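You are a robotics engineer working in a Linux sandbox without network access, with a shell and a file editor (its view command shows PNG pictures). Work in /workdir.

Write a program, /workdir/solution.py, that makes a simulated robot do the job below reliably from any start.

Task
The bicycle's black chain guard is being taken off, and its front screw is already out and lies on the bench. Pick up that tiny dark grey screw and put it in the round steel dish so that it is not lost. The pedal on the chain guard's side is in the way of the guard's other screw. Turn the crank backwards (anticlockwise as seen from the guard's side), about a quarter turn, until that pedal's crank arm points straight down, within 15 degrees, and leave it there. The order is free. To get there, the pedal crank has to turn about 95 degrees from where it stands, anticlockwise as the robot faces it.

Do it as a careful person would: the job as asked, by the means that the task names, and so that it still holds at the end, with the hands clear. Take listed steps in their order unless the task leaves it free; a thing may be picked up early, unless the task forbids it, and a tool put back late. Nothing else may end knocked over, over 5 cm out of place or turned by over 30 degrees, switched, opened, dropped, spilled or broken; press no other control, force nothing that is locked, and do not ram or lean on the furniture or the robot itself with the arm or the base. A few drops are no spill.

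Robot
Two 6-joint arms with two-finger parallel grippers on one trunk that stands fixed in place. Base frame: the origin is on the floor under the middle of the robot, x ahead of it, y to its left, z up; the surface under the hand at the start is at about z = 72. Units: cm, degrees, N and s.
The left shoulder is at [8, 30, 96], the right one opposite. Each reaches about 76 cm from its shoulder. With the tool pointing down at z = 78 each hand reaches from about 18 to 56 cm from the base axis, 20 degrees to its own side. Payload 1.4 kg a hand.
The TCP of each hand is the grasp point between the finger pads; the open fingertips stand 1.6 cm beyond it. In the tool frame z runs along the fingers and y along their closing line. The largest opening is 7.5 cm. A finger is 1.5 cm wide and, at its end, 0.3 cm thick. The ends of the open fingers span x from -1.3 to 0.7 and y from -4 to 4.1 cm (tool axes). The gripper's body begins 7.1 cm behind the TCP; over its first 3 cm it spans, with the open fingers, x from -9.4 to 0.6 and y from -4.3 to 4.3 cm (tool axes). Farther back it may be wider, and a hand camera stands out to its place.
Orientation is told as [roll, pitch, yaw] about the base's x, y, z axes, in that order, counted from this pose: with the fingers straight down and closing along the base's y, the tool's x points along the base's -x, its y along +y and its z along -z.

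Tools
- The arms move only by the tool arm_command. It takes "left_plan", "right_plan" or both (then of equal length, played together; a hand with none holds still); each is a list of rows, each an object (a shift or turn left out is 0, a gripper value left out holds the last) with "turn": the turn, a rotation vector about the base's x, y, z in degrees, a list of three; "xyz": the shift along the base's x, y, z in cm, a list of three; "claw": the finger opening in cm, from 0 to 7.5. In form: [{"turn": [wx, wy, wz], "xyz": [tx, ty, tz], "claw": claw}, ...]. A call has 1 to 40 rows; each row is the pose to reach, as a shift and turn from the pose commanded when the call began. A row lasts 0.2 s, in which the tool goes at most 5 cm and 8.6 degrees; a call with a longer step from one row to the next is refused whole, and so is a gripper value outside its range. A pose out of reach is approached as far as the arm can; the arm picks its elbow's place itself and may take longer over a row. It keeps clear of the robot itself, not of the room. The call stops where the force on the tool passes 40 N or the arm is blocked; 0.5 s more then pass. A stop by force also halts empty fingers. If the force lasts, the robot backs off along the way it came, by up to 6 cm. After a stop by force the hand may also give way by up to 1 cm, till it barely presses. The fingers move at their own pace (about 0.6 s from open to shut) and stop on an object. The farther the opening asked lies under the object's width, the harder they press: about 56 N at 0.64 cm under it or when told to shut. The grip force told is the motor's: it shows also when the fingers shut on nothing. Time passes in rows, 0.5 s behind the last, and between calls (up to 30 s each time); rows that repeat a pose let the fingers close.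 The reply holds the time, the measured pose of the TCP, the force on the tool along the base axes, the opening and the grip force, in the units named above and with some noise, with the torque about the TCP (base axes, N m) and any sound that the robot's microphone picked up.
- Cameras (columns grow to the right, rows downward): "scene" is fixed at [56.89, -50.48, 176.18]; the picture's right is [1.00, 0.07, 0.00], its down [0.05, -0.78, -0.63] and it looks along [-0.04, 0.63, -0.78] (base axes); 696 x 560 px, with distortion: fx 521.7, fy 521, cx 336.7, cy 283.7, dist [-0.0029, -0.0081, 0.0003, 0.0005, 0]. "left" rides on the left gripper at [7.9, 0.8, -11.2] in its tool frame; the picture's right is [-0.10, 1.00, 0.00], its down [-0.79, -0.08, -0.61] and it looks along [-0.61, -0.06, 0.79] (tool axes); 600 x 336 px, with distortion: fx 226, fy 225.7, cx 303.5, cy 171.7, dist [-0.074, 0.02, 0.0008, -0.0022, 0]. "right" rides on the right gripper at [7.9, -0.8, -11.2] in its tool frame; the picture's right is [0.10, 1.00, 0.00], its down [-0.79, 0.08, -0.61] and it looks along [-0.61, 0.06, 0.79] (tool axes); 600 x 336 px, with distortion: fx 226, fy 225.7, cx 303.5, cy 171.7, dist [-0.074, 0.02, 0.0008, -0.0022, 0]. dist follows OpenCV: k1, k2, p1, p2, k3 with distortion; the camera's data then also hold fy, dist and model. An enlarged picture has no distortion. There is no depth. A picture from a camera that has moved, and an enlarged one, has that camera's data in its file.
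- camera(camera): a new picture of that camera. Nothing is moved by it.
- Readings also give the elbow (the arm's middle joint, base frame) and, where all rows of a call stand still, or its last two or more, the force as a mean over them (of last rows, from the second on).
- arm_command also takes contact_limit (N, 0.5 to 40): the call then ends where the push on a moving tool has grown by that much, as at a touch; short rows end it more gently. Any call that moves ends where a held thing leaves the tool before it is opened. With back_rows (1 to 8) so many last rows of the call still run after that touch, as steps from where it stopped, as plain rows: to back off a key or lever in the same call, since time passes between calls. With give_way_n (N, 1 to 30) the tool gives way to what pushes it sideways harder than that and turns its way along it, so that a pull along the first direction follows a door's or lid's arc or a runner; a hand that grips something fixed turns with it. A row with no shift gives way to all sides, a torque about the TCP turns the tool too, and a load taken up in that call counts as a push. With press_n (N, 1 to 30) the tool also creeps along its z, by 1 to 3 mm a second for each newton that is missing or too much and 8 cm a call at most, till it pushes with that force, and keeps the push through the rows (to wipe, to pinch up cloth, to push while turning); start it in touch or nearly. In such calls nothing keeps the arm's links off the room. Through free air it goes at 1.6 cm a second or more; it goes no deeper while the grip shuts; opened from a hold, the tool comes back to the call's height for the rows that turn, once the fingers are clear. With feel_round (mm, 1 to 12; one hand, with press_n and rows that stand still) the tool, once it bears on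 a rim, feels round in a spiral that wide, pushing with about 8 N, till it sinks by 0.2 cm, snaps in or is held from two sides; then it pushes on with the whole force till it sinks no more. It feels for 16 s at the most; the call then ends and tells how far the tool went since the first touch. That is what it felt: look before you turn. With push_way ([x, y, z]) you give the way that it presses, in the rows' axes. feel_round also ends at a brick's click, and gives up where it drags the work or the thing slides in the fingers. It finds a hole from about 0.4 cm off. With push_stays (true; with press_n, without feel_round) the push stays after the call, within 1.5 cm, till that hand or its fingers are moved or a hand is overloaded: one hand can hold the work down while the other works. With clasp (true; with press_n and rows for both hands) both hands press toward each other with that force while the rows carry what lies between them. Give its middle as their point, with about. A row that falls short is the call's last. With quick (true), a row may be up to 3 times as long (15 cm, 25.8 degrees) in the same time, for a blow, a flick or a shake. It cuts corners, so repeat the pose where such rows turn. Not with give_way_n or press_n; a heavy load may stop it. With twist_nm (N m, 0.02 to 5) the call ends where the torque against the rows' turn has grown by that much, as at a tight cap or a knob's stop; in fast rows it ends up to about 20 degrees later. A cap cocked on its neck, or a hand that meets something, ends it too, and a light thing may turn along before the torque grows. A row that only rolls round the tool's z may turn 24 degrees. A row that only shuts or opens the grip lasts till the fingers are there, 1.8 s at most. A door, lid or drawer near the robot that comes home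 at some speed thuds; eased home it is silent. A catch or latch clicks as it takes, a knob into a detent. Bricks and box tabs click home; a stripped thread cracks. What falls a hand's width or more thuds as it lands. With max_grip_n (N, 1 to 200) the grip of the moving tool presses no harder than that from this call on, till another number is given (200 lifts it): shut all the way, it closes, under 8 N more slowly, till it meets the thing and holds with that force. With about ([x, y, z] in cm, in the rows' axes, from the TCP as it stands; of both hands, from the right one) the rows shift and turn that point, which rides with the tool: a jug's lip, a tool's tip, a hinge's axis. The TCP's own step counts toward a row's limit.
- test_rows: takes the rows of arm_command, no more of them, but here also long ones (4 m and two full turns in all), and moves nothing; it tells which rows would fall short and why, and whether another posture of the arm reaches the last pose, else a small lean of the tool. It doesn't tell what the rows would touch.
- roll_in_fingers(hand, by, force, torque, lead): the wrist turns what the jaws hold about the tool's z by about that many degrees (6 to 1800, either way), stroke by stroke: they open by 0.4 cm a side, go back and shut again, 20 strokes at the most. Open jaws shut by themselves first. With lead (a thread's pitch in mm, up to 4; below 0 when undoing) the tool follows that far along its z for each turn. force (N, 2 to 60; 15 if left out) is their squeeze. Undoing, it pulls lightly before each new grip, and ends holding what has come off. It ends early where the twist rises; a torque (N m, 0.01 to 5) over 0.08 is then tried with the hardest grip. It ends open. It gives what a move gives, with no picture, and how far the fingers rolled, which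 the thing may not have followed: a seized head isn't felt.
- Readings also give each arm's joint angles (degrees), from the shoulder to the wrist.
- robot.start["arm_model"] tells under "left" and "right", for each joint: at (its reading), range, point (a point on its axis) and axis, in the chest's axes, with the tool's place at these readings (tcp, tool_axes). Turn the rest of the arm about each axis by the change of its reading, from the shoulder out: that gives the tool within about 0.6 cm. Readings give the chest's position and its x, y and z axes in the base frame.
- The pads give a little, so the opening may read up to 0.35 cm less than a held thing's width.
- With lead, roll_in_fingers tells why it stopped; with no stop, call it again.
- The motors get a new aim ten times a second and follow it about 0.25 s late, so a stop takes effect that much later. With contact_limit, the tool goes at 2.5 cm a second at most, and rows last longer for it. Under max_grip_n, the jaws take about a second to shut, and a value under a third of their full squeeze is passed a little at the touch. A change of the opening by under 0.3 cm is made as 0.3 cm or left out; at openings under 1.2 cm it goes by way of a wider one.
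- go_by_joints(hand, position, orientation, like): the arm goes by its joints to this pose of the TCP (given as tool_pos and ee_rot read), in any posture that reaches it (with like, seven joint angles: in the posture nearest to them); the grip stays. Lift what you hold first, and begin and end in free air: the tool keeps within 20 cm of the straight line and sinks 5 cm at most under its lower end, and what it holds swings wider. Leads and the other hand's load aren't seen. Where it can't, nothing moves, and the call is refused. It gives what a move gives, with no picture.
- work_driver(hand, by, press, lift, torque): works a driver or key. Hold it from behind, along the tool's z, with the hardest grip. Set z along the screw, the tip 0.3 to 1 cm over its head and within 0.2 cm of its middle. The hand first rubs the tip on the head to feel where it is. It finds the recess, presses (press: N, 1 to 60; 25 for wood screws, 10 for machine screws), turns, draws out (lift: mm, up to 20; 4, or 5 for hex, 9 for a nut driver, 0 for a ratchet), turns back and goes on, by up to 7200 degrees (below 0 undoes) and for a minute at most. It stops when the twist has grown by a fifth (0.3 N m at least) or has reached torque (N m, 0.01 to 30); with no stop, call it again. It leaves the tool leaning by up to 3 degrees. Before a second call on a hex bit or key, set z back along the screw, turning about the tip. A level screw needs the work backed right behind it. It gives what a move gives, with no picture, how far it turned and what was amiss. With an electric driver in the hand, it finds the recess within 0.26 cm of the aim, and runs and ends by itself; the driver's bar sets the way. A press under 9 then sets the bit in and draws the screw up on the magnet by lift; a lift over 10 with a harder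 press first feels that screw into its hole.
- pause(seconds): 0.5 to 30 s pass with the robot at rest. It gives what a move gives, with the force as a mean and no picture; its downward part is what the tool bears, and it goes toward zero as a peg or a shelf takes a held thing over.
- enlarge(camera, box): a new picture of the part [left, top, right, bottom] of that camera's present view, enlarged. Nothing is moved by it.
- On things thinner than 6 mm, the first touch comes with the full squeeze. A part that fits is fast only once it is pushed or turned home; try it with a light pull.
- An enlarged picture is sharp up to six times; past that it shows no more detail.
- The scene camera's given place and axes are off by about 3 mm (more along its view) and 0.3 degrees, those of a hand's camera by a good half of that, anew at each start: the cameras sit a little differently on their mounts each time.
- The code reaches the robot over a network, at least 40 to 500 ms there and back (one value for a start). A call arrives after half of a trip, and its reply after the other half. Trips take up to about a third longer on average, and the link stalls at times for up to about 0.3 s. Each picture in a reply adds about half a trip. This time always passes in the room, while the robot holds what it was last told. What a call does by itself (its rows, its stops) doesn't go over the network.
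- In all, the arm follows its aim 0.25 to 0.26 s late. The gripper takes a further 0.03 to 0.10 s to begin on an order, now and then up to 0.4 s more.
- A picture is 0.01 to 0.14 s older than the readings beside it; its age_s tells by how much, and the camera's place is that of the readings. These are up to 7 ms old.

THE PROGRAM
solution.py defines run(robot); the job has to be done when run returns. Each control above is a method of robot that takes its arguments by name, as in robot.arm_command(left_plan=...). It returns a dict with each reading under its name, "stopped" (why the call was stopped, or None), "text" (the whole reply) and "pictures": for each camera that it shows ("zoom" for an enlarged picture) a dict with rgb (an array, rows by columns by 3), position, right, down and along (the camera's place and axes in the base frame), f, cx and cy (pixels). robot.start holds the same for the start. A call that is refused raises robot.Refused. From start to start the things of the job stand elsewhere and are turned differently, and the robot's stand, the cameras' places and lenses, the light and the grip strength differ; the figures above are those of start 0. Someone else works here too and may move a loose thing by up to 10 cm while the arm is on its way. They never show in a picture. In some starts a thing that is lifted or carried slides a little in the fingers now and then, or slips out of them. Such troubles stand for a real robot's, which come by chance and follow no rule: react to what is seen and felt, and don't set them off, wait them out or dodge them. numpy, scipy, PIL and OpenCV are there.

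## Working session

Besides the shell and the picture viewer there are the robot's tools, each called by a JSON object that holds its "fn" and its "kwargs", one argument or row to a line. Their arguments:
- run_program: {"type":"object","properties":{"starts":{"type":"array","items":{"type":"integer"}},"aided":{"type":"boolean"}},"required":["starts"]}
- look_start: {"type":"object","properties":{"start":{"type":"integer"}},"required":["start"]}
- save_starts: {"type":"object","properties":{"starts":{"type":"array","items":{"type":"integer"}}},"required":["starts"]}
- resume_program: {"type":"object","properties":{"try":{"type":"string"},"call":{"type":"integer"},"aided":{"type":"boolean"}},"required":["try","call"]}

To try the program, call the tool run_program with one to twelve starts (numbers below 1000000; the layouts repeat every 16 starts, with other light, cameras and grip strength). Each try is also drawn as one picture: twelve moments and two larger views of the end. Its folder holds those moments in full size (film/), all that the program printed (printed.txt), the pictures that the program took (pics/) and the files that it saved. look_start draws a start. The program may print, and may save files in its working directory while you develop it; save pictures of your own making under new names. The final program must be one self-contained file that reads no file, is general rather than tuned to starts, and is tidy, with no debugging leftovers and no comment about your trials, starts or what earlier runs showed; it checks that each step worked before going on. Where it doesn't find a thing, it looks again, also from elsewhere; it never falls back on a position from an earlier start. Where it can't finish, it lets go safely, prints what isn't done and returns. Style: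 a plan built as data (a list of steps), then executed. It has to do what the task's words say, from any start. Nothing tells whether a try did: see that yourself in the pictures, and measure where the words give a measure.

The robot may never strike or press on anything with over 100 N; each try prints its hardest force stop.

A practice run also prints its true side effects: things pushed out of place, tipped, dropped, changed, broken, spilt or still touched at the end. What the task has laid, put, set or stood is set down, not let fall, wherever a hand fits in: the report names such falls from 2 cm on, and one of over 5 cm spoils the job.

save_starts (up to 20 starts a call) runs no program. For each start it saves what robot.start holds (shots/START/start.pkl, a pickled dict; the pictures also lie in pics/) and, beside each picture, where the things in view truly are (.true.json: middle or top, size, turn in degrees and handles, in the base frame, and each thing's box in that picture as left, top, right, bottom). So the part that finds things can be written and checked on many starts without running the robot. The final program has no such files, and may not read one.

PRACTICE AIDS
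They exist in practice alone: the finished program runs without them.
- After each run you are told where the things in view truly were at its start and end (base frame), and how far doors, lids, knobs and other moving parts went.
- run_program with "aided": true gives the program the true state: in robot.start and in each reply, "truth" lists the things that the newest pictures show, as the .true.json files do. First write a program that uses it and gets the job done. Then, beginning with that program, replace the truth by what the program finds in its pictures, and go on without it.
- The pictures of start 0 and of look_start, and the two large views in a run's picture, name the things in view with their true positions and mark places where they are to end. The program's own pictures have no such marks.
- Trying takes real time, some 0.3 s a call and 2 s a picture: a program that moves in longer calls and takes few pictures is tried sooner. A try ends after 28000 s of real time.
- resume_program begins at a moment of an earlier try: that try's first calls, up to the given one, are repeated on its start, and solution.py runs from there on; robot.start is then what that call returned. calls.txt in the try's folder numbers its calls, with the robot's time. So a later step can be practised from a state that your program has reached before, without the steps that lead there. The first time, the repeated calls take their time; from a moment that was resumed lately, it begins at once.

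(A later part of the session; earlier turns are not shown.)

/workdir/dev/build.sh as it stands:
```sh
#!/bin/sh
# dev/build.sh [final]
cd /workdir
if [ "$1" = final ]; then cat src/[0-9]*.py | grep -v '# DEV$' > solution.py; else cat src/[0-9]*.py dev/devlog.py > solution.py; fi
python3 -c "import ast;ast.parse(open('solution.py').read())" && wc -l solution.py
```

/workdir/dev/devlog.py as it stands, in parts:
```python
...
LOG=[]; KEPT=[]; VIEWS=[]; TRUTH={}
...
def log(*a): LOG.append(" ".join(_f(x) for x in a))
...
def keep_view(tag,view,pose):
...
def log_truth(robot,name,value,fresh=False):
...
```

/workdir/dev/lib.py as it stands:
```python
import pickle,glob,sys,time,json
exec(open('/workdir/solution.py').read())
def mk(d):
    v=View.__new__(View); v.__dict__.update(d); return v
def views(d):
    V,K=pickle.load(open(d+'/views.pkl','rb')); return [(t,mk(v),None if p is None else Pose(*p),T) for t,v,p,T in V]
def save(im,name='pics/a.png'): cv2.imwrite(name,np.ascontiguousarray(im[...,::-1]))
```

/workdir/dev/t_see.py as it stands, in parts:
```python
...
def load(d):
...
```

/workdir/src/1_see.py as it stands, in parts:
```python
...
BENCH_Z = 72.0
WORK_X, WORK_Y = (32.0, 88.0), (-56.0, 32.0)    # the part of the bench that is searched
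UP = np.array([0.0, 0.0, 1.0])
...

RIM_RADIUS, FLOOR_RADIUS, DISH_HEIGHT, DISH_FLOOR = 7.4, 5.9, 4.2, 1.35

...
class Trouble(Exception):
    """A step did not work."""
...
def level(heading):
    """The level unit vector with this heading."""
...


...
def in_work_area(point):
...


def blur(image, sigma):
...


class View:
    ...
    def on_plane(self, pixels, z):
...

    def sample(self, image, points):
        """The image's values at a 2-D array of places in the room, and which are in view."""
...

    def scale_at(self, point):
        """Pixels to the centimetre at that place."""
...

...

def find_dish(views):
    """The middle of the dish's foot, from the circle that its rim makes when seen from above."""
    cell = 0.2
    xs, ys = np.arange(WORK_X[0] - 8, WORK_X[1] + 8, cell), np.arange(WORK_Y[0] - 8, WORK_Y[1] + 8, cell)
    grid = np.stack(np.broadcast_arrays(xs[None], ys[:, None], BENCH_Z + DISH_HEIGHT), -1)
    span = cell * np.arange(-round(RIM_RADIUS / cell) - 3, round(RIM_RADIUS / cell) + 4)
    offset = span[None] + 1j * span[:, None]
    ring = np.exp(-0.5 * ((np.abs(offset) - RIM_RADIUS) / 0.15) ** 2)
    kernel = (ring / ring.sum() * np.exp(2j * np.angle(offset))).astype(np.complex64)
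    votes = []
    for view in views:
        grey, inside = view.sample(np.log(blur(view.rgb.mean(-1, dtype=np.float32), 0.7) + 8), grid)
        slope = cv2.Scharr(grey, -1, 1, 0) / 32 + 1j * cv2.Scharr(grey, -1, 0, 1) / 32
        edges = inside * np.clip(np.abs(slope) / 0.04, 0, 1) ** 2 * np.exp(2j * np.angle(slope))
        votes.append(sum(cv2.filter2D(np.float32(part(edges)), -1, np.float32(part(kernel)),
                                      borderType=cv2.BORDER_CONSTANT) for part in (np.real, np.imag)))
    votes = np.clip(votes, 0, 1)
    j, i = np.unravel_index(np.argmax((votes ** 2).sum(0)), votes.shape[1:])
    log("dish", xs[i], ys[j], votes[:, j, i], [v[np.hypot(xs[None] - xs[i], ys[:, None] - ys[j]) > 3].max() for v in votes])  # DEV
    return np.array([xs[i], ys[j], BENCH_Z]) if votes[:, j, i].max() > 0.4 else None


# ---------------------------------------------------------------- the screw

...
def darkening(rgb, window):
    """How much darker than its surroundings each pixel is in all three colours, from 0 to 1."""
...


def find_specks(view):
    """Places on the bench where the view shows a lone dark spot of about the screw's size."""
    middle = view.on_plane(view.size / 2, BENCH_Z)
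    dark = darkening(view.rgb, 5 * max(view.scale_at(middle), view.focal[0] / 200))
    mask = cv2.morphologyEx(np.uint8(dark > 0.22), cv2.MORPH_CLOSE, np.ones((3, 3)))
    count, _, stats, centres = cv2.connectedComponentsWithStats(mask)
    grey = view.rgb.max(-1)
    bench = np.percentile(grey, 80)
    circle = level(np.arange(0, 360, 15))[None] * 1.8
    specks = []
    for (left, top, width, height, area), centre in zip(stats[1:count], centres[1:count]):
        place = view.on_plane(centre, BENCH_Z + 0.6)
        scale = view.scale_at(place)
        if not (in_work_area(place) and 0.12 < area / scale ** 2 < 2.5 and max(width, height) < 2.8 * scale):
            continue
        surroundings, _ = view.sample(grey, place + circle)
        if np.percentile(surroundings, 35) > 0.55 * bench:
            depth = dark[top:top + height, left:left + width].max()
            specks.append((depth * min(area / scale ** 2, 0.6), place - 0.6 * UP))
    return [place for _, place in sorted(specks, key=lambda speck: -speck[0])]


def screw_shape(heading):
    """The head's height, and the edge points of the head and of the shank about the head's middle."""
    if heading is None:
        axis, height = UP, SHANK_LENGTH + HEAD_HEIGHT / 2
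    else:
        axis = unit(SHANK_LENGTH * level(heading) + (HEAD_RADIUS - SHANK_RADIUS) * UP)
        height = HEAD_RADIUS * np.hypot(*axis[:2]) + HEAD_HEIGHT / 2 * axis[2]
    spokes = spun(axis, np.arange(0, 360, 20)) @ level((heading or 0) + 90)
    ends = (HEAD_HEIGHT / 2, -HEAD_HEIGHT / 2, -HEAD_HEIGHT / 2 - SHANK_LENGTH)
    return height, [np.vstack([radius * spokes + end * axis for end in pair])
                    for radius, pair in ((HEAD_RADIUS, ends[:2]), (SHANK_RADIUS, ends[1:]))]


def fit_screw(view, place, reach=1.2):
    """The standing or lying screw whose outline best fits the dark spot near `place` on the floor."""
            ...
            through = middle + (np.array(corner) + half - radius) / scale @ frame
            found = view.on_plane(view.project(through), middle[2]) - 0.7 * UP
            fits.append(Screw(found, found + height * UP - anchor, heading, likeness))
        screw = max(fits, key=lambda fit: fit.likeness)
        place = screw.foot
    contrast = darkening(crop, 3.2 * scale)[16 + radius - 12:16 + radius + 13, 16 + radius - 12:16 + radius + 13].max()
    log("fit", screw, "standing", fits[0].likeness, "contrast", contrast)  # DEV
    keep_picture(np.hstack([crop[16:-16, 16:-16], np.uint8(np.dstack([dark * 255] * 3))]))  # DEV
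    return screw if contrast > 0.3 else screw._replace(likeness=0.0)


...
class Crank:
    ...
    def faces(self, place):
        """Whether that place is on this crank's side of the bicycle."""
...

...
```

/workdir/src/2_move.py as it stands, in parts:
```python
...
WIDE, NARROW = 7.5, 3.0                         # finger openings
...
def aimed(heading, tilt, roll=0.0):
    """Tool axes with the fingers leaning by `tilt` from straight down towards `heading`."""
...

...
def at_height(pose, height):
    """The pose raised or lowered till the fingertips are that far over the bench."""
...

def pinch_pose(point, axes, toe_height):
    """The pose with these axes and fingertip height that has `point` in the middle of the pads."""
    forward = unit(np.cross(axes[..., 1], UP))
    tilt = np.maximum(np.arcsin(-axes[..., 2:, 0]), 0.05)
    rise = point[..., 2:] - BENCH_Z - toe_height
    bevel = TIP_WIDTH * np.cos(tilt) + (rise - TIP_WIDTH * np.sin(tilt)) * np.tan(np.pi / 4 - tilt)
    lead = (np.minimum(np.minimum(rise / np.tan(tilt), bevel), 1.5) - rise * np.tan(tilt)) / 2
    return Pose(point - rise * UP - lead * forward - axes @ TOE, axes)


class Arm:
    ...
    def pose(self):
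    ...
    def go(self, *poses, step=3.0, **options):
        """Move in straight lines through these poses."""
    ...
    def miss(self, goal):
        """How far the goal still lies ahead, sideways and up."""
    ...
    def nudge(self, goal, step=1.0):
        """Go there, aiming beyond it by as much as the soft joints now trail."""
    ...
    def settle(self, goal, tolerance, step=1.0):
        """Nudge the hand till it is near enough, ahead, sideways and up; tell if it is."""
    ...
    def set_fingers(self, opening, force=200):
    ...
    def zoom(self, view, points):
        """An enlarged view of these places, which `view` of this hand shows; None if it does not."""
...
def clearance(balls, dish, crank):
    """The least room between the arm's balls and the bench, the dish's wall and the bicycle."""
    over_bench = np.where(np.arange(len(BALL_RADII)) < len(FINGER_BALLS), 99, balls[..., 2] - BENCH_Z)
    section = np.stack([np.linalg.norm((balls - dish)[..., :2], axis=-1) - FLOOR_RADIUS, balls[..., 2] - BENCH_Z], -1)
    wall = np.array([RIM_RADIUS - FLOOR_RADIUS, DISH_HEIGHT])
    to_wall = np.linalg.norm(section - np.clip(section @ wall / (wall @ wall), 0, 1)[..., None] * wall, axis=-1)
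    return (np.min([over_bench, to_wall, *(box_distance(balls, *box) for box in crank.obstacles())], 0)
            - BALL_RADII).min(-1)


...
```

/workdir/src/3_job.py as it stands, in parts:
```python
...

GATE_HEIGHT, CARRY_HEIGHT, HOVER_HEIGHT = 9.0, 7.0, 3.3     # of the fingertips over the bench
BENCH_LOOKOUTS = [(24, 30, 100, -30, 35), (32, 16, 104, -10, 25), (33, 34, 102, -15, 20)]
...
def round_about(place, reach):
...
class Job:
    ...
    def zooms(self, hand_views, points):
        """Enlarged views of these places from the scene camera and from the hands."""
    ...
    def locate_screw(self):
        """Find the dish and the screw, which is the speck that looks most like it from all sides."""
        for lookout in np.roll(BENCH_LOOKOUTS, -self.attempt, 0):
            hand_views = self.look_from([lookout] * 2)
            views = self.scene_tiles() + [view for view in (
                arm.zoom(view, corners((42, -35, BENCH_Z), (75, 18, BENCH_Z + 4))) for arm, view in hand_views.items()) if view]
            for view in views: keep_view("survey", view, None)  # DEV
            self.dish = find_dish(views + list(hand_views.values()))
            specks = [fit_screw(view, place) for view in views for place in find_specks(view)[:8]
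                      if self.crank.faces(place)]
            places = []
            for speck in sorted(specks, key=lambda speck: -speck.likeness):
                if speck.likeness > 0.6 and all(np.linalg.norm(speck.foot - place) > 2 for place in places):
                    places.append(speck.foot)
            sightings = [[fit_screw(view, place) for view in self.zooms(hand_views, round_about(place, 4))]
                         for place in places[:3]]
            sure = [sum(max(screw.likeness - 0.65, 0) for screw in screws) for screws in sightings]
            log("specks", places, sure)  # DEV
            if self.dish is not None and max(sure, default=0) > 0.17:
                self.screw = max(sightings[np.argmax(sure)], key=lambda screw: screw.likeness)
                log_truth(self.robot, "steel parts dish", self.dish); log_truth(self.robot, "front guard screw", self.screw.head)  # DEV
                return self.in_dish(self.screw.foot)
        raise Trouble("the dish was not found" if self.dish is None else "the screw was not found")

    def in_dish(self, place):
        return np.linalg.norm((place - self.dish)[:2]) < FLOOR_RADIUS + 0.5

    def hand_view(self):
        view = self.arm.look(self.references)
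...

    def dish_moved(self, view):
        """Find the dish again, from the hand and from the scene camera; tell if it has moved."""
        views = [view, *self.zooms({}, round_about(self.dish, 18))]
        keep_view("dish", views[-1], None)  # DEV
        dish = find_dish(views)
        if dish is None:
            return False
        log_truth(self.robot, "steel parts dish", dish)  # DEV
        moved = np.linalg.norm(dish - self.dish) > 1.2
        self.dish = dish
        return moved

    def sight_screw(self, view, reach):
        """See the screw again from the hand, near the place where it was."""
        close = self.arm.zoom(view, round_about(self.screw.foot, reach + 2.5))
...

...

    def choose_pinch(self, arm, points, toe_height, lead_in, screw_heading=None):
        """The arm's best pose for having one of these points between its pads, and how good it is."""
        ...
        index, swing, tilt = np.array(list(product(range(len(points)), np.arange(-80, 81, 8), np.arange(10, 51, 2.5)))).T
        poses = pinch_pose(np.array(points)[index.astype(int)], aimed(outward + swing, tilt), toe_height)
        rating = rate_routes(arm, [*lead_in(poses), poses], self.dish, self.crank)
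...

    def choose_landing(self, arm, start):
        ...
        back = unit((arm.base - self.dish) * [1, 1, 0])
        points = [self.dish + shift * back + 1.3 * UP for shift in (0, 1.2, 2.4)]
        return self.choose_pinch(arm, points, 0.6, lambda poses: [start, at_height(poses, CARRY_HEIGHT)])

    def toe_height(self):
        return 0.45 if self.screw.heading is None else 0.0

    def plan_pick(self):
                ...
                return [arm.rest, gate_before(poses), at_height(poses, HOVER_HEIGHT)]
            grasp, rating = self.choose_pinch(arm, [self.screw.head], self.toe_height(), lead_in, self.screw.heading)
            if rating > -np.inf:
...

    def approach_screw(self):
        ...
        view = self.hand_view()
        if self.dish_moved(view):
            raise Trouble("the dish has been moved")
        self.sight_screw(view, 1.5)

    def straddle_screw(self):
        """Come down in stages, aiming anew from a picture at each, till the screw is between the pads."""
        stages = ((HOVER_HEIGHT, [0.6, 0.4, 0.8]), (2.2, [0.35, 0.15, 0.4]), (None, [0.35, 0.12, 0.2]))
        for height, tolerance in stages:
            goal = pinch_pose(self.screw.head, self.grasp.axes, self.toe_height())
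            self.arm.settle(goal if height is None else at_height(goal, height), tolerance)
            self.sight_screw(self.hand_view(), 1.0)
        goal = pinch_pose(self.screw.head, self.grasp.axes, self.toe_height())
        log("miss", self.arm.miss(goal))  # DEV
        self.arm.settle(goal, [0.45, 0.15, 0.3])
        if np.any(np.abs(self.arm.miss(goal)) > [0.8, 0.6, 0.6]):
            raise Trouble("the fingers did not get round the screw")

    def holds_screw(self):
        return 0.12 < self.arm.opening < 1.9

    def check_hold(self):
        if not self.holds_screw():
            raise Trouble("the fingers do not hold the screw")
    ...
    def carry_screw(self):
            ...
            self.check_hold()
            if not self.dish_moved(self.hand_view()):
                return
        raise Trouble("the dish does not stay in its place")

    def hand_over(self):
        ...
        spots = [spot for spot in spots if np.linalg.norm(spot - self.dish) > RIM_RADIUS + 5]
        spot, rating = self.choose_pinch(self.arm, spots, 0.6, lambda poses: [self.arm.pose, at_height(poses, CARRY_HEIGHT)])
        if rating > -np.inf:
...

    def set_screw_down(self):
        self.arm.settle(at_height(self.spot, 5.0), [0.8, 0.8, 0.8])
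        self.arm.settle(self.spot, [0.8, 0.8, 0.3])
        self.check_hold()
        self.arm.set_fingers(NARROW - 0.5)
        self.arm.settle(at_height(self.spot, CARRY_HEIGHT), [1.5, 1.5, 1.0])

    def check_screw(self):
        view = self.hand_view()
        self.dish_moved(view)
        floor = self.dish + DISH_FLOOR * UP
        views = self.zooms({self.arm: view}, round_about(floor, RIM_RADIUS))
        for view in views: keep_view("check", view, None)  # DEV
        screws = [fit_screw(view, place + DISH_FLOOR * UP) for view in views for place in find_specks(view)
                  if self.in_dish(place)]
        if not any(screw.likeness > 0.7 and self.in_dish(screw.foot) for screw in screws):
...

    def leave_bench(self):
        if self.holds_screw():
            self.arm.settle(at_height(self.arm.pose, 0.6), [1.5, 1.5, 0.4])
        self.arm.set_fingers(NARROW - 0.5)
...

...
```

View /workdir/pics/a.png

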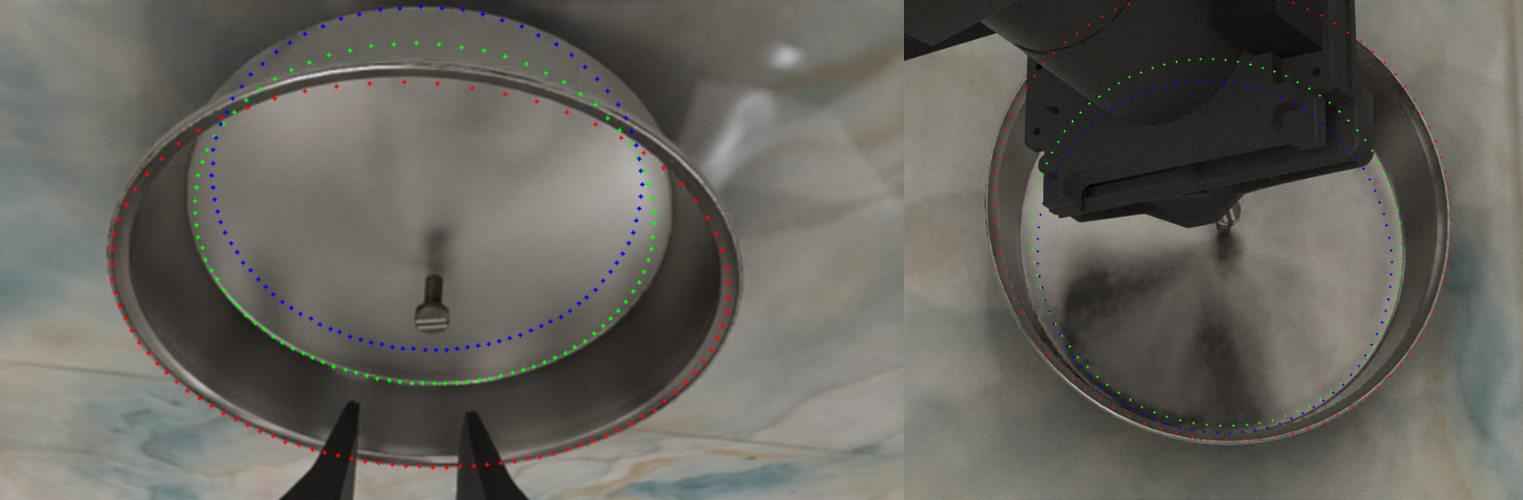

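```bash
cd /workdir && python3 - <<'EOF'
p='/workdir/src/1_see.py'; s=open(p).read()
a=s.index('def find_dish'); b=s.index('# ---------------------------------------------------------------- the screw')
s=s[:a]+'''def circle_votes(view, grid, radius):
    """For each middle on a level grid, the share of a circle round it along which the view shows an edge."""
    cell = grid[0, 1, 0] - grid[0, 0, 0]
    span = cell * np.arange(-round(radius / cell) - 3, round(radius / cell) + 4)
    offset = span[None] + 1j * span[:, None]
    ring = np.exp(-0.5 * ((np.abs(offset) - radius) / 0.15) ** 2)
    kernel = ring / ring.sum() * np.exp(2j * np.angle(offset))
    grey, inside = view.sample(np.log(blur(view.rgb.mean(-1, dtype=np.float32), 0.7) + 8), grid)
    slope = cv2.Scharr(grey, -1, 1, 0) / 32 + 1j * cv2.Scharr(grey, -1, 0, 1) / 32
    edges = inside * np.clip(np.abs(slope) / 0.04, 0, 1) ** 2 * np.exp(2j * np.angle(slope))
    return sum(cv2.filter2D(np.float32(part(edges)), -1, np.float32(part(kernel)), borderType=cv2.BORDER_CONSTANT)
               for part in (np.real, np.imag)).clip(0, 1)


def find_dish(views):
    """The middle of the dish's foot, from the circles that its rim and its floor make; None if unseen."""
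    xs, ys = (np.arange(low - 8, high + 8, 0.2) for low, high in (WORK_X, WORK_Y))
    grid = np.stack(np.broadcast_arrays(xs[None], ys[:, None], BENCH_Z), -1)
    votes = np.array([np.sqrt(circle_votes(view, grid + DISH_HEIGHT * UP, RIM_RADIUS)
                              * (circle_votes(view, grid + DISH_FLOOR * UP, FLOOR_RADIUS) + 0.1)) for view in views])
    j, i = np.unravel_index(np.argmax((votes ** 2).sum(0)), votes.shape[1:])
    log("dish", xs[i], ys[j], votes[:, j, i], [v[np.hypot(xs[None] - xs[i], ys[:, None] - ys[j]) > 2].max() for v in votes])  # DEV
    return grid[j, i] if votes[:, j, i].max() > 0.45 else None


'''+s[b:]
s=s.replace("7.4, 5.9, 4.2, 1.35","7.45, 6.4, 4.15, 1.35")
open(p,'w').write(s)
EOF
dev/build.sh
cat > dev/t1.py <<'EOF'
exec(open('dev/lib.py').read())
V=views('runs/007_start0')
xs,ys=np.arange(50,75,.2),np.arange(-25,0,.2); grid=np.stack(np.broadcast_arrays(xs[None],ys[:,None],72.),-1)
sets=[[V[i][1] for i in (29,32,35,36,37,38)]]
for rs,zs in((np.arange(7.1,7.8,.1),np.arange(3.8,4.5,.1)),(np.arange(6.1,6.7,.1),np.arange(1.0,1.7,.1))):
    M=np.array([[np.mean([circle_votes(v,grid+z*UP,r) for v in sets[0]],0).max() for r in rs] for z in zs]); print(rs);print(np.c_[zs,M])
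for i in (18,27,29,32,19,28,30): find_dish([V[i][1]]); print(i,LOG[-1])
for d in sorted(glob.glob('runs/006*')):
    W=pickle.load(open(d+'/v.pkl','rb')); find_dish(W['ortho']+W['cal']+W['calz']); print(d[-7:],LOG[-1])
EOF
python3 dev/t1.py
```

```text
1013 solution.py
[7.1 7.2 7.3 7.4 7.5 7.6 7.7 7.8]
[[3.8  0.63 0.65 0.66 0.65 0.62 0.61 0.61 0.61]
 [3.9  0.65 0.66 0.66 0.63 0.61 0.63 0.64 0.61]
 [4.   0.65 0.66 0.65 0.63 0.64 0.66 0.65 0.6 ]
 [4.1  0.64 0.64 0.64 0.66 0.66 0.65 0.61 0.53]
 [4.2  0.63 0.64 0.66 0.68 0.67 0.64 0.56 0.48]
 [4.3  0.61 0.65 0.68 0.69 0.67 0.6  0.5  0.45]
 [4.4  0.63 0.66 0.68 0.67 0.61 0.52 0.45 0.42]
 [4.5  0.63 0.66 0.66 0.61 0.53 0.45 0.42 0.4 ]]
[6.1 6.2 6.3 6.4 6.5 6.6 6.7]
[[1.   0.61 0.69 0.75 0.76 0.77 0.76 0.71]
 [1.1  0.65 0.73 0.78 0.79 0.78 0.75 0.7 ]
 [1.2  0.67 0.74 0.79 0.81 0.79 0.73 0.68]
 [1.3  0.69 0.75 0.81 0.81 0.77 0.71 0.68]
 [1.4  0.71 0.77 0.82 0.81 0.76 0.69 0.66]
 [1.5  0.72 0.78 0.8  0.78 0.73 0.67 0.65]
 [1.6  0.73 0.76 0.78 0.76 0.7  0.65 0.63]]
18 dish 62.60 -12.20 [0.45] [0.33]
27 dish 62.80 -12.20 [0.69] [0.31]
29 dish 62.40 -12.40 [0.75] [0.29]
32 dish 62.20 -12.40 [0.74] [0.27]
19 dish 62.40 -12.20 [0.78] [0.55]
28 dish 62.40 -13.20 [0.54] [0.40]
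30 dish 62.20 -12.40 [0.5] [0.40]
_start0 dish 62.60 -12.20 [0.82 0.81 0.27 0.85 0.31 0.87] [0.59 0.40 0.34 0.59 0.31 0.56]
_start1 dish 64.00 -20.80 [0.82 0.56 0.17 0.66 0.18 0.71] [0.56 0.33 0.30 0.54 0.27 0.54]
start10 dish 46.60 -16.20 [0.78 0.77 0.25 0.92 0.29 0.91] [0.60 0.60 0.36 0.53 0.29 0.53]
start11 dish 53.40 -12.40 [0.87 0.84 0.35 0.84 0.44 0.86] [0.63 0.63 0.41 0.55 0.40 0.58]
start13 dish 53.20 -23.40 [0.86 0.39 0.44 0.86 0.42 0.9 ] [0.61 0.24 0.46 0.61 0.41 0.55]
start14 dish 46.20 -9.60 [0.87 0.85 0.59 0.79 0.58 0.83] [0.56 0.56 0.58 0.49 0.47 0.48]
start15 dish 66.00 -22.20 [0.34 0.31 0.3 0.72 0.33 0.74] [0.36 0.27 0.31 0.59 0.31 0.54]
_start3 dish 63.80 -12.80 [0.86 0.82 0.41 0.8 0.4 0.86] [0.52 0.51 0.37 0.64 0.34 0.60]
_start5 dish 48.80 -15.80 [0.88 0.86 0.27 0.88 0.34 0.83] [0.58 0.57 0.38 0.58 0.35 0.62]
_start6 dish 43.80 -32.40 [0.83 0.1 0.67 0.94 0.73 0.84] [0.59 0.27 0.45 0.62 0.46 0.47]
_start7 dish 50.40 -18.20 [0.73 0.47 0.25 0.9 0.32 0.88] [0.49 0.47 0.33 0.55 0.30 0.54]
_start8 dish 62.80 -17.00 [0.59 0.34 0.26 0.81 0.33 0.81] [0.50 0.47 0.36 0.59 0.32 0.57]
```

```bash
cd /workdir && python3 - <<'EOF'
p='/workdir/src/1_see.py'; s=open(p).read()
s=s.replace("7.45, 6.4, 4.15, 1.35","7.4, 6.35, 4.25, 1.35")
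s=s.replace('''def find_dish(views):
    """The middle of the dish's foot, from the circles that its rim and its floor make; None if unseen."""''','''def find_dish(views, last_seen=None):
    """The middle of the dish's foot, from the circles that its rim and its floor make; None if unseen."""''')
s=s.replace('''    j, i = np.unravel_index(np.argmax((votes ** 2).sum(0)), votes.shape[1:])
''','''    bonus = 1 if last_seen is None else 1 + (np.linalg.norm(grid - last_seen, axis=-1) < 1)
    j, i = np.unravel_index(np.argmax(bonus * (votes ** 2).sum(0)), votes.shape[1:])
''')
s=s.replace("votes[:, j, i].max() > 0.45","votes[:, j, i].max() > 0.5")
a=s.index('def find_specks'); b=s.index('def screw_shape')
s=s[:a]+'''def in_dish(place, dish):
    return np.linalg.norm((place - dish)[:2]) < FLOOR_RADIUS


def find_specks(view, dish):
    """Places on the bench or in the dish where the view shows a lone dark spot of about the screw's size."""
    middle = view.on_plane(view.size / 2, BENCH_Z)
    dark = darkening(view.rgb, 5 * max(view.scale_at(middle), view.focal[0] / 200))
    mask = cv2.morphologyEx(np.uint8(dark > 0.3), cv2.MORPH_CLOSE, np.ones((3, 3)))
    count, _, stats, centres = cv2.connectedComponentsWithStats(mask)
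    grey = view.rgb.max(-1)
    bench = np.percentile(grey, 80)
    circle = level(np.arange(0, 360, 15))[None] * 1.8
    specks = []
    for (left, top, width, height, area), centre in zip(stats[1:count], centres[1:count]):
        place = view.on_plane(centre, BENCH_Z + DISH_FLOOR + 0.6) - 0.6 * UP
        if not in_dish(place, dish):
            place = view.on_plane(centre, BENCH_Z + 0.6) - 0.6 * UP
        scale = view.scale_at(place)
        if not (in_work_area(place) and 0.1 < area / scale ** 2 < 2.5 and max(width, height) < 3.4 * scale):
            continue
        surroundings, _ = view.sample(grey, place + 0.6 * UP + circle)
        if np.percentile(surroundings, 35) > 0.5 * bench:
            specks.append((dark[top:top + height, left:left + width].max() * min(area / scale ** 2, 0.6), place))
    return [place for _, place in sorted(specks, key=lambda speck: -speck[0])]


'''+s[b:]
s=s.replace("return screw if contrast > 0.3 else","return screw if contrast > 0.42 else")
open(p,'w').write(s)

p='/workdir/src/2_move.py'; s=open(p).read()
s=s.replace('''def pinch_pose(point, axes, toe_height):
    """The pose with these axes and fingertip height that has `point` in the middle of the pads."""''','''def pinch_pose(point, axes, rise):
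    """The pose with these axes that has `point` in the middle of the pads, `rise` over the fingertips."""''')
s=s.replace('''    rise = point[..., 2:] - BENCH_Z - toe_height
''','')
s=s.replace('''    section = np.stack([np.linalg.norm((balls - dish)[..., :2], axis=-1) - FLOOR_RADIUS, balls[..., 2] - BENCH_Z], -1)
    wall = np.array([RIM_RADIUS - FLOOR_RADIUS, DISH_HEIGHT])''','''    section = np.stack([np.linalg.norm((balls - dish)[..., :2], axis=-1) - FOOT_RADIUS, balls[..., 2] - BENCH_Z], -1)
    wall = np.array([RIM_RADIUS - FOOT_RADIUS, DISH_HEIGHT])''')
open(p,'w').write(s)
p='/workdir/src/1_see.py'; s=open(p).read()
s=s.replace("RIM_RADIUS, FLOOR_RADIUS, DISH_HEIGHT, DISH_FLOOR = 7.4, 6.35, 4.25, 1.35","RIM_RADIUS, FLOOR_RADIUS, FOOT_RADIUS = 7.4, 6.35, 6.0\nDISH_HEIGHT, DISH_FLOOR = 4.25, 1.35")
open(p,'w').write(s)

p='/workdir/src/3_job.py'; s=open(p).read()
s=s.replace("9.0, 7.0, 3.3 ","9.0, 6.3, 3.3 ")
s=s.replace('''            specks = [fit_screw(view, place) for view in views for place in find_specks(view)[:8]
                      if self.crank.faces(place)]''','''            if self.dish is None:
                continue
            specks = [fit_screw(view, place) for view in views for place in find_specks(view, self.dish)[:8]
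                      if self.crank.faces(place)]''')
s=s.replace("if self.dish is not None and max(sure, default=0) > 0.17:","if max(sure, default=0) > 0.25:")
s=s.replace("return self.in_dish(self.screw.foot)","return in_dish(self.screw.foot, self.dish)")
s=s.replace('''    def in_dish(self, place):
        return np.linalg.norm((place - self.dish)[:2]) < FLOOR_RADIUS + 0.5

''','')
a=s.index('    def dish_moved'); b=s.index('    def sight_screw')
s=s[:a]+'''    def sight_dish(self, view):
        """See the dish again, from the hand and the scene camera; tell how far it has moved, None if unseen."""
        views = [view, *self.zooms({}, round_about(self.dish, 18))]
        keep_view("dish", views[-1], None)  # DEV
        before, dish = self.dish, find_dish(views, self.dish)
        if dish is None:
            return None
        log_truth(self.robot, "steel parts dish", dish)  # DEV
        self.dish = dish
        return np.linalg.norm(dish - before)

'''+s[b:]
s=s.replace("        if self.dish_moved(view):\n","        if (self.sight_dish(view) or 0) > 1.2:\n")
s=s.replace("def choose_pinch(self, arm, points, toe_height, lead_in","def choose_pinch(self, arm, points, rise, lead_in").replace("aimed(outward + swing, tilt), toe_height)","aimed(outward + swing, tilt), rise)")
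s=s.replace('''points = [self.dish + shift * back + 1.3 * UP for shift in (0, 1.2, 2.4)]
        return self.choose_pinch(arm, points, 0.6, lambda''','''points = [self.dish + shift * back + (DISH_FLOOR + 1.4) * UP for shift in (0, 1.2, 2.4)]
        return self.choose_pinch(arm, points, 1.0, lambda''')
s=s.replace('''    def toe_height(self):
        return 0.45 if self.screw.heading is None else 0.0
''','''    def rise(self):
        """How far over the fingertips the screw's head is gripped."""
        return 1.0 if self.screw.heading is None else 0.5
''').replace("self.toe_height()","self.rise()")
a=s.index('    def straddle_screw'); b=s.index('    def holds_screw')
s=s[:a]+'''    def straddle_screw(self):
        """Come down in stages, aiming anew from a picture, till the screw is between the pads."""
        def goal():
            return pinch_pose(self.screw.head, self.grasp.axes, self.rise())
        self.arm.go(at_height(goal(), HOVER_HEIGHT + 1), step=1.5)
        self.arm.settle(at_height(goal(), HOVER_HEIGHT), [0.6, 0.4, 0.8])
        self.sight_screw(self.hand_view(), 1.0)
        self.arm.settle(at_height(goal(), 2.3), [0.3, 0.12, 0.6])
        log("miss", self.arm.miss(goal()))  # DEV
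        self.arm.nudge(at_height(goal(), 1.2), step=0.5)
        log("miss", self.arm.miss(goal()))  # DEV
        self.arm.settle(goal(), [0.5, 0.2, 0.35], step=0.5)
        log("miss", self.arm.miss(goal()))  # DEV
        view = self.hand_view(); keep_view("straddle", self.arm.zoom(view, round_about(self.screw.foot, 3)), self.arm.pose)  # DEV
        if np.any(np.abs(self.arm.miss(goal())) > [0.8, 0.6, 0.6]):
            raise Trouble("the fingers did not get round the screw")

'''+s[b:]
s=s.replace("            if not self.dish_moved(self.hand_view()):\n                return","            moved = self.sight_dish(self.hand_view())\n            if moved is None:\n                raise Trouble(\"the dish is no longer seen\")\n            if moved < 1.2:\n                return")
s=s.replace("spot, rating = self.choose_pinch(self.arm, spots, 0.6,","spot, rating = self.choose_pinch(self.arm, spots, 1.0,")
a=s.index('    def set_screw_down'); b=s.index('    def leave_bench')
s=s[:a]+'''    def set_screw_down(self):
        self.arm.settle(self.spot, [0.8, 0.8, 0.35])
        self.check_hold()
        self.arm.set_fingers(NARROW - 0.5)
        self.arm.go(at_height(self.spot, CARRY_HEIGHT + 1), step=1.5)

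    def check_screw(self):
        floor = np.r_[self.spot.place[:2], BENCH_Z + DISH_FLOOR]
        close = self.arm.zoom(self.hand_view(), round_about(floor, 6))
        keep_view("check", close, None)  # DEV
        screw = close and fit_screw(close, floor, 2.0)
        if not (screw and screw.likeness > 0.6 and in_dish(screw.foot, self.dish)):
            raise Trouble("the screw is not seen in the dish")

'''+s[b:]
s=s.replace('''            self.arm.settle(at_height(self.arm.pose, 0.6), [1.5, 1.5, 0.4])''','''            floor = DISH_FLOOR * in_dish(self.arm.pose.place, self.dish)
            self.arm.settle(at_height(self.arm.pose, floor + 0.5), [1.5, 1.5, 0.4])''')
open(p,'w').write(s)
EOF
dev/build.sh
```

```text
1022 solution.py
```

{"fn": "run_program", "kwargs": {
  "starts": [13,14,6],
  "aided": true
}}

```text
start 13: the program ran to its end; ended at 187 s after 108 calls; force stops 0; side effects: none; picture: runs/008_start13/film.png
truly, at the start (base frame, cm): front guard screw middle [66.7, -3.3, 72.7], turned -139.0 degrees; steel parts dish middle [53.0, -23.9, 74.1], turned -168.0 degrees; pedal crank middle [73.4, -4.9, 105.8], turned to 44.0 degrees (shut 0.0, open 360.0); flat screwdriver middle [59.0, -47.6, 73.1], turned -60.0 degrees; right pedal middle [59.8, 13.0, 107.1], turned to -0.0 degrees (shut 0.0, open 360.0); brown rag middle [72.2, 31.2, 73.5], its own corners [[77.3, 33.5, 72.1], [74.8, 41.2, 72.0], [70.0, 32.9, 72.1], [78.1, 26.1, 72.1]], 25% lying open; bicycle stand middle [74.9, 43.4, 88.6], turned to -0.0 degrees (shut 0.0, open 72.0); rear sprocket middle [70.2, 45.2, 111.2], turned to 105.5 degrees (shut 0.0, open 360.0); lower bell crank middle [72.2, -11.2, 110.0], turned to -0.0 degrees (shut -1.0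, open 5.0); rear brake stirrup middle [74.5, 9.6, 105.3], slid to -0.0 (shut 0.0, open 0.4); rear wheel middle [74.9, 45.1, 111.2], turned to 0.0 degrees (shut 0.0, open 360.0)
truly, at the end (base frame, cm): front guard screw middle [53.5, -23.8, 73.8], turned -137.0 degrees; steel parts dish middle [53.0, -23.9, 74.1], turned -168.0 degrees; pedal crank middle [73.4, -4.9, 105.8], turned to -50.0 degrees (shut 0.0, open 360.0); flat screwdriver middle [59.0, -47.6, 73.1], turned -60.0 degrees
truly, parts that move: pedal crank turns from 0 (shut) to 360 (open) degrees: 44 at the start, -50 to 44 on the way, -50 at the end; right pedal turns from 0 (shut) to 360 (open) degrees: -0 at the start, -0 to 93.6 on the way, 93.6 at the end; bicycle stand turns from 0 (shut) to 72 (open) degrees: -0 at the start, -0 to -0 on the way, -0 at the end; rear sprocket turns from 0 (shut) to 360 (open) degrees: 105.5 at the start, -119.9 to 105.5 on the way, -119.9 at the end; lower bell crank turns from -1 (shut) to 5 (open) degrees: -0 at the start, -0 to -0 on the way, -0 at the end; rear brake stirrup slides from 0 (shut) to 4 (open) mm: -0 at the start, -0 to -0 on the way, -0 at the end; rear wheel turns from 0 (shut) to 360 (open) degrees: 0 at the start, 0 to 0 on the way, 0 at the end; rear guard bracket turns from 0 (shut) to 0 (open) degrees: -0 at the start, -0 to -0 on the way, -0 at the end
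Trying to put the screw in the dish: the screw is not seen in the dish.
The screw is in the dish and the crank points down.

start 14: the program ran to its end; ended at 156 s after 108 calls; force stops 0; side effects: none; picture: runs/008_start14/film.png
truly, at the start (base frame, cm): front guard screw middle [55.1, 7.7, 72.7], turned -172.0 degrees; steel parts dish middle [46.3, -9.4, 74.1], turned -11.0 degrees; pedal crank middle [73.4, 0.1, 105.8], turned to 44.0 degrees (shut 0.0, open 360.0); flat screwdriver middle [48.4, -30.9, 73.1], turned -60.0 degrees; right pedal middle [59.8, 18.0, 107.1], turned to -0.0 degrees (shut 0.0, open 360.0); brown rag middle [72.2, 36.2, 73.5], its own corners [[77.3, 38.5, 72.1], [74.8, 46.2, 72.0], [70.0, 37.9, 72.1], [78.1, 31.1, 72.1]], 25% lying open; bicycle stand middle [74.9, 48.4, 88.6], turned to -0.0 degrees (shut 0.0, open 72.0); rear brake stirrup middle [74.5, 14.6, 105.3], slid to -0.0 (shut 0.0, open 0.4); rear sprocket middle [70.2, 50.2, 111.2], turned to 105.5 degrees (shut 0.0, open 360.0); chain guard middle [69.5, 14.0, 111.3], turned -90.0 degrees
truly, at the end (base frame, cm): front guard screw middle [46.2, -9.3, 74.1], turned 167.0 degrees; steel parts dish middle [46.3, -9.4, 74.1], turned -10.0 degrees; pedal crank middle [73.4, 0.1, 105.8], turned to -48.0 degrees (shut 0.0, open 360.0); right pedal middle [59.7, 0.9, 88.0], turned to 89.4 degrees (shut 0.0, open 360.0); flat screwdriver middle [48.4, -30.9, 73.1], turned -60.0 degrees; lower bell crank middle [72.2, -6.2, 110.0], turned to -0.0 degrees (shut -1.0, open 5.0); rear brake stirrup middle [74.5, 14.6, 105.3], slid to -0.0 (shut 0.0, open 0.4); chain guard middle [69.5, 13.9, 111.3], turned -90.0 degrees; rear guard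 screw middle [68.3, 23.4, 112.7], turned -90.0 degrees
truly, parts that move: pedal crank turns from 0 (shut) to 360 (open) degrees: 44 at the start, -48 to 44 on the way, -48 at the end; right pedal turns from 0 (shut) to 360 (open) degrees: -0 at the start, -0.4 to 89.4 on the way, 89.4 at the end; bicycle stand turns from 0 (shut) to 72 (open) degrees: -0 at the start, -0 to -0 on the way, -0 at the end; rear brake stirrup slides from 0 (shut) to 4 (open) mm: -0 at the start, -0 to -0 on the way, -0 at the end; rear sprocket turns from 0 (shut) to 360 (open) degrees: 105.5 at the start, 102.2 to 105.5 on the way, 102.2 at the end; long brake rod slides from -1 (shut) to 5 (open) mm: -0 at the start, -0 to -0 on the way, -0 at the end; front guard bracket turns from 0 (shut) to 0 (open) degrees: -0 at the start, -0 to -0 on the way, -0 at the end; lower bell crank turns from -1 (shut) to 5 (open) degrees: -0 at the start, -0 to -0 on the way, -0 at the end
Trying to put the screw in the dish: the screw is not seen in the dish.
The screw is in the dish and the crank points down.

start 6: the program ran to its end; ended at 375 s after 278 calls; force stops 0; side effects: none; picture: runs/008_start6/film.png
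truly, at the start (base frame, cm): front guard screw middle [46.3, -12.4, 72.7], turned -149.0 degrees; steel parts dish middle [44.0, -32.4, 74.1], turned 19.0 degrees; pedal crank middle [68.4, 0.1, 105.8], turned to 44.0 degrees (shut 0.0, open 360.0); flat screwdriver middle [43.4, -55.2, 73.1], turned -60.0 degrees; right pedal middle [54.8, 18.0, 107.1], turned to -0.0 degrees (shut 0.0, open 360.0); brown rag middle [67.2, 36.2, 73.5], its own corners [[72.3, 38.5, 72.1], [69.8, 46.2, 72.0], [65.0, 37.9, 72.1], [73.1, 31.1, 72.1]], 25% lying open; rear guard bracket middle [63.6, 24.2, 111.0], turned to -0.0 degrees (shut 0.0, open 0.0); bicycle stand middle [69.9, 48.4, 88.6], turned to -0.0 degrees (shut 0.0, open 72.0); stand catch middle [61.8, 53.6, 109.1], turned to -0.0 degrees (shut 0.0, open 90.0); rear sprocket middle [65.2, 50.2, 111.2], turned to 105.5 degrees (shut 0.0, open 360.0); chain guard middle [64.5, 14.0, 111.3], turned -90.0 degrees; pliers handle middle [78.7, 23.6, 72.9], turned to -0.0 degrees (shut -13.0, open 22.0); rear wheel middle [69.9, 50.1, 111.2], turned to 0.0 degrees (shut 0.0, open 360.0); front wheel middle [65.3, -61.6, 106.2], turned to 0.9 degrees (shut 0.0, open 360.0)
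truly, at the end (base frame, cm): front guard screw middle [44.2, -32.5, 73.8], turned 86.0 degrees; steel parts dish middle [44.0, -32.4, 74.1], turned 19.0 degrees; pedal crank middle [68.4, 0.1, 105.8], turned to -48.5 degrees (shut 0.0, open 360.0); rear guard bracket middle [63.6, 24.2, 111.0], turned to -0.0 degrees (shut 0.0, open 0.0); rear guard screw middle [63.3, 23.4, 112.7], turned -90.0 degrees; flat screwdriver middle [43.4, -55.2, 73.1], turned -60.0 degrees; right pedal middle [54.7, 0.7, 88.0], turned to 75.2 degrees (shut 0.0, open 360.0); chain guard middle [64.5, 13.9, 111.3], turned -90.0 degrees; stand catch middle [61.8, 53.6, 109.1], turned to -0.0 degrees (shut 0.0, open 90.0); rear sprocket middle [65.2, 50.2, 111.2], turned to -116.4 degrees (shut 0.0, open 360.0); rear brake stirrup middle [69.5, 14.6, 105.3], slid to -0.0 (shut 0.0, open 0.4)
truly, parts that move: pedal crank turns from 0 (shut) to 360 (open) degrees: 44 at the start, -48.5 to 44 on the way, -48.5 at the end; right pedal turns from 0 (shut) to 360 (open) degrees: -0 at the start, -12.1 to 75.5 on the way, 75.2 at the end; rear guard bracket turns from 0 (shut) to 0 (open) degrees: -0 at the start, -0 to -0 on the way, -0 at the end; bicycle stand turns from 0 (shut) to 72 (open) degrees: -0 at the start, -0 to -0 on the way, -0 at the end; stand catch turns from 0 (shut) to 90 (open) degrees: -0 at the start, -0 to -0 on the way, -0 at the end; rear sprocket turns from 0 (shut) to 360 (open) degrees: 105.5 at the start, -116.4 to 105.5 on the way, -116.4 at the end; pliers handle turns from -13 (shut) to 22 (open) degrees: -0 at the start, -0 to -0 on the way, -0 at the end; rear wheel turns from 0 (shut) to 360 (open) degrees: 0 at the start, 0 to 0 on the way, 0 at the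 end
Trying to put the screw in the dish: the fingers do not hold the screw.
Trying to put the screw in the dish: the fingers do not hold the screw.
Trying to put the screw in the dish: the fingers do not hold the screw.
Trying to put the screw in the dish: the fingers do not hold the screw.
Trying to put the screw in the dish: the fingers do not hold the screw.
Trying to put the screw in the dish: the screw is not seen in the dish.
The screw is in the dish and the crank points down.
```

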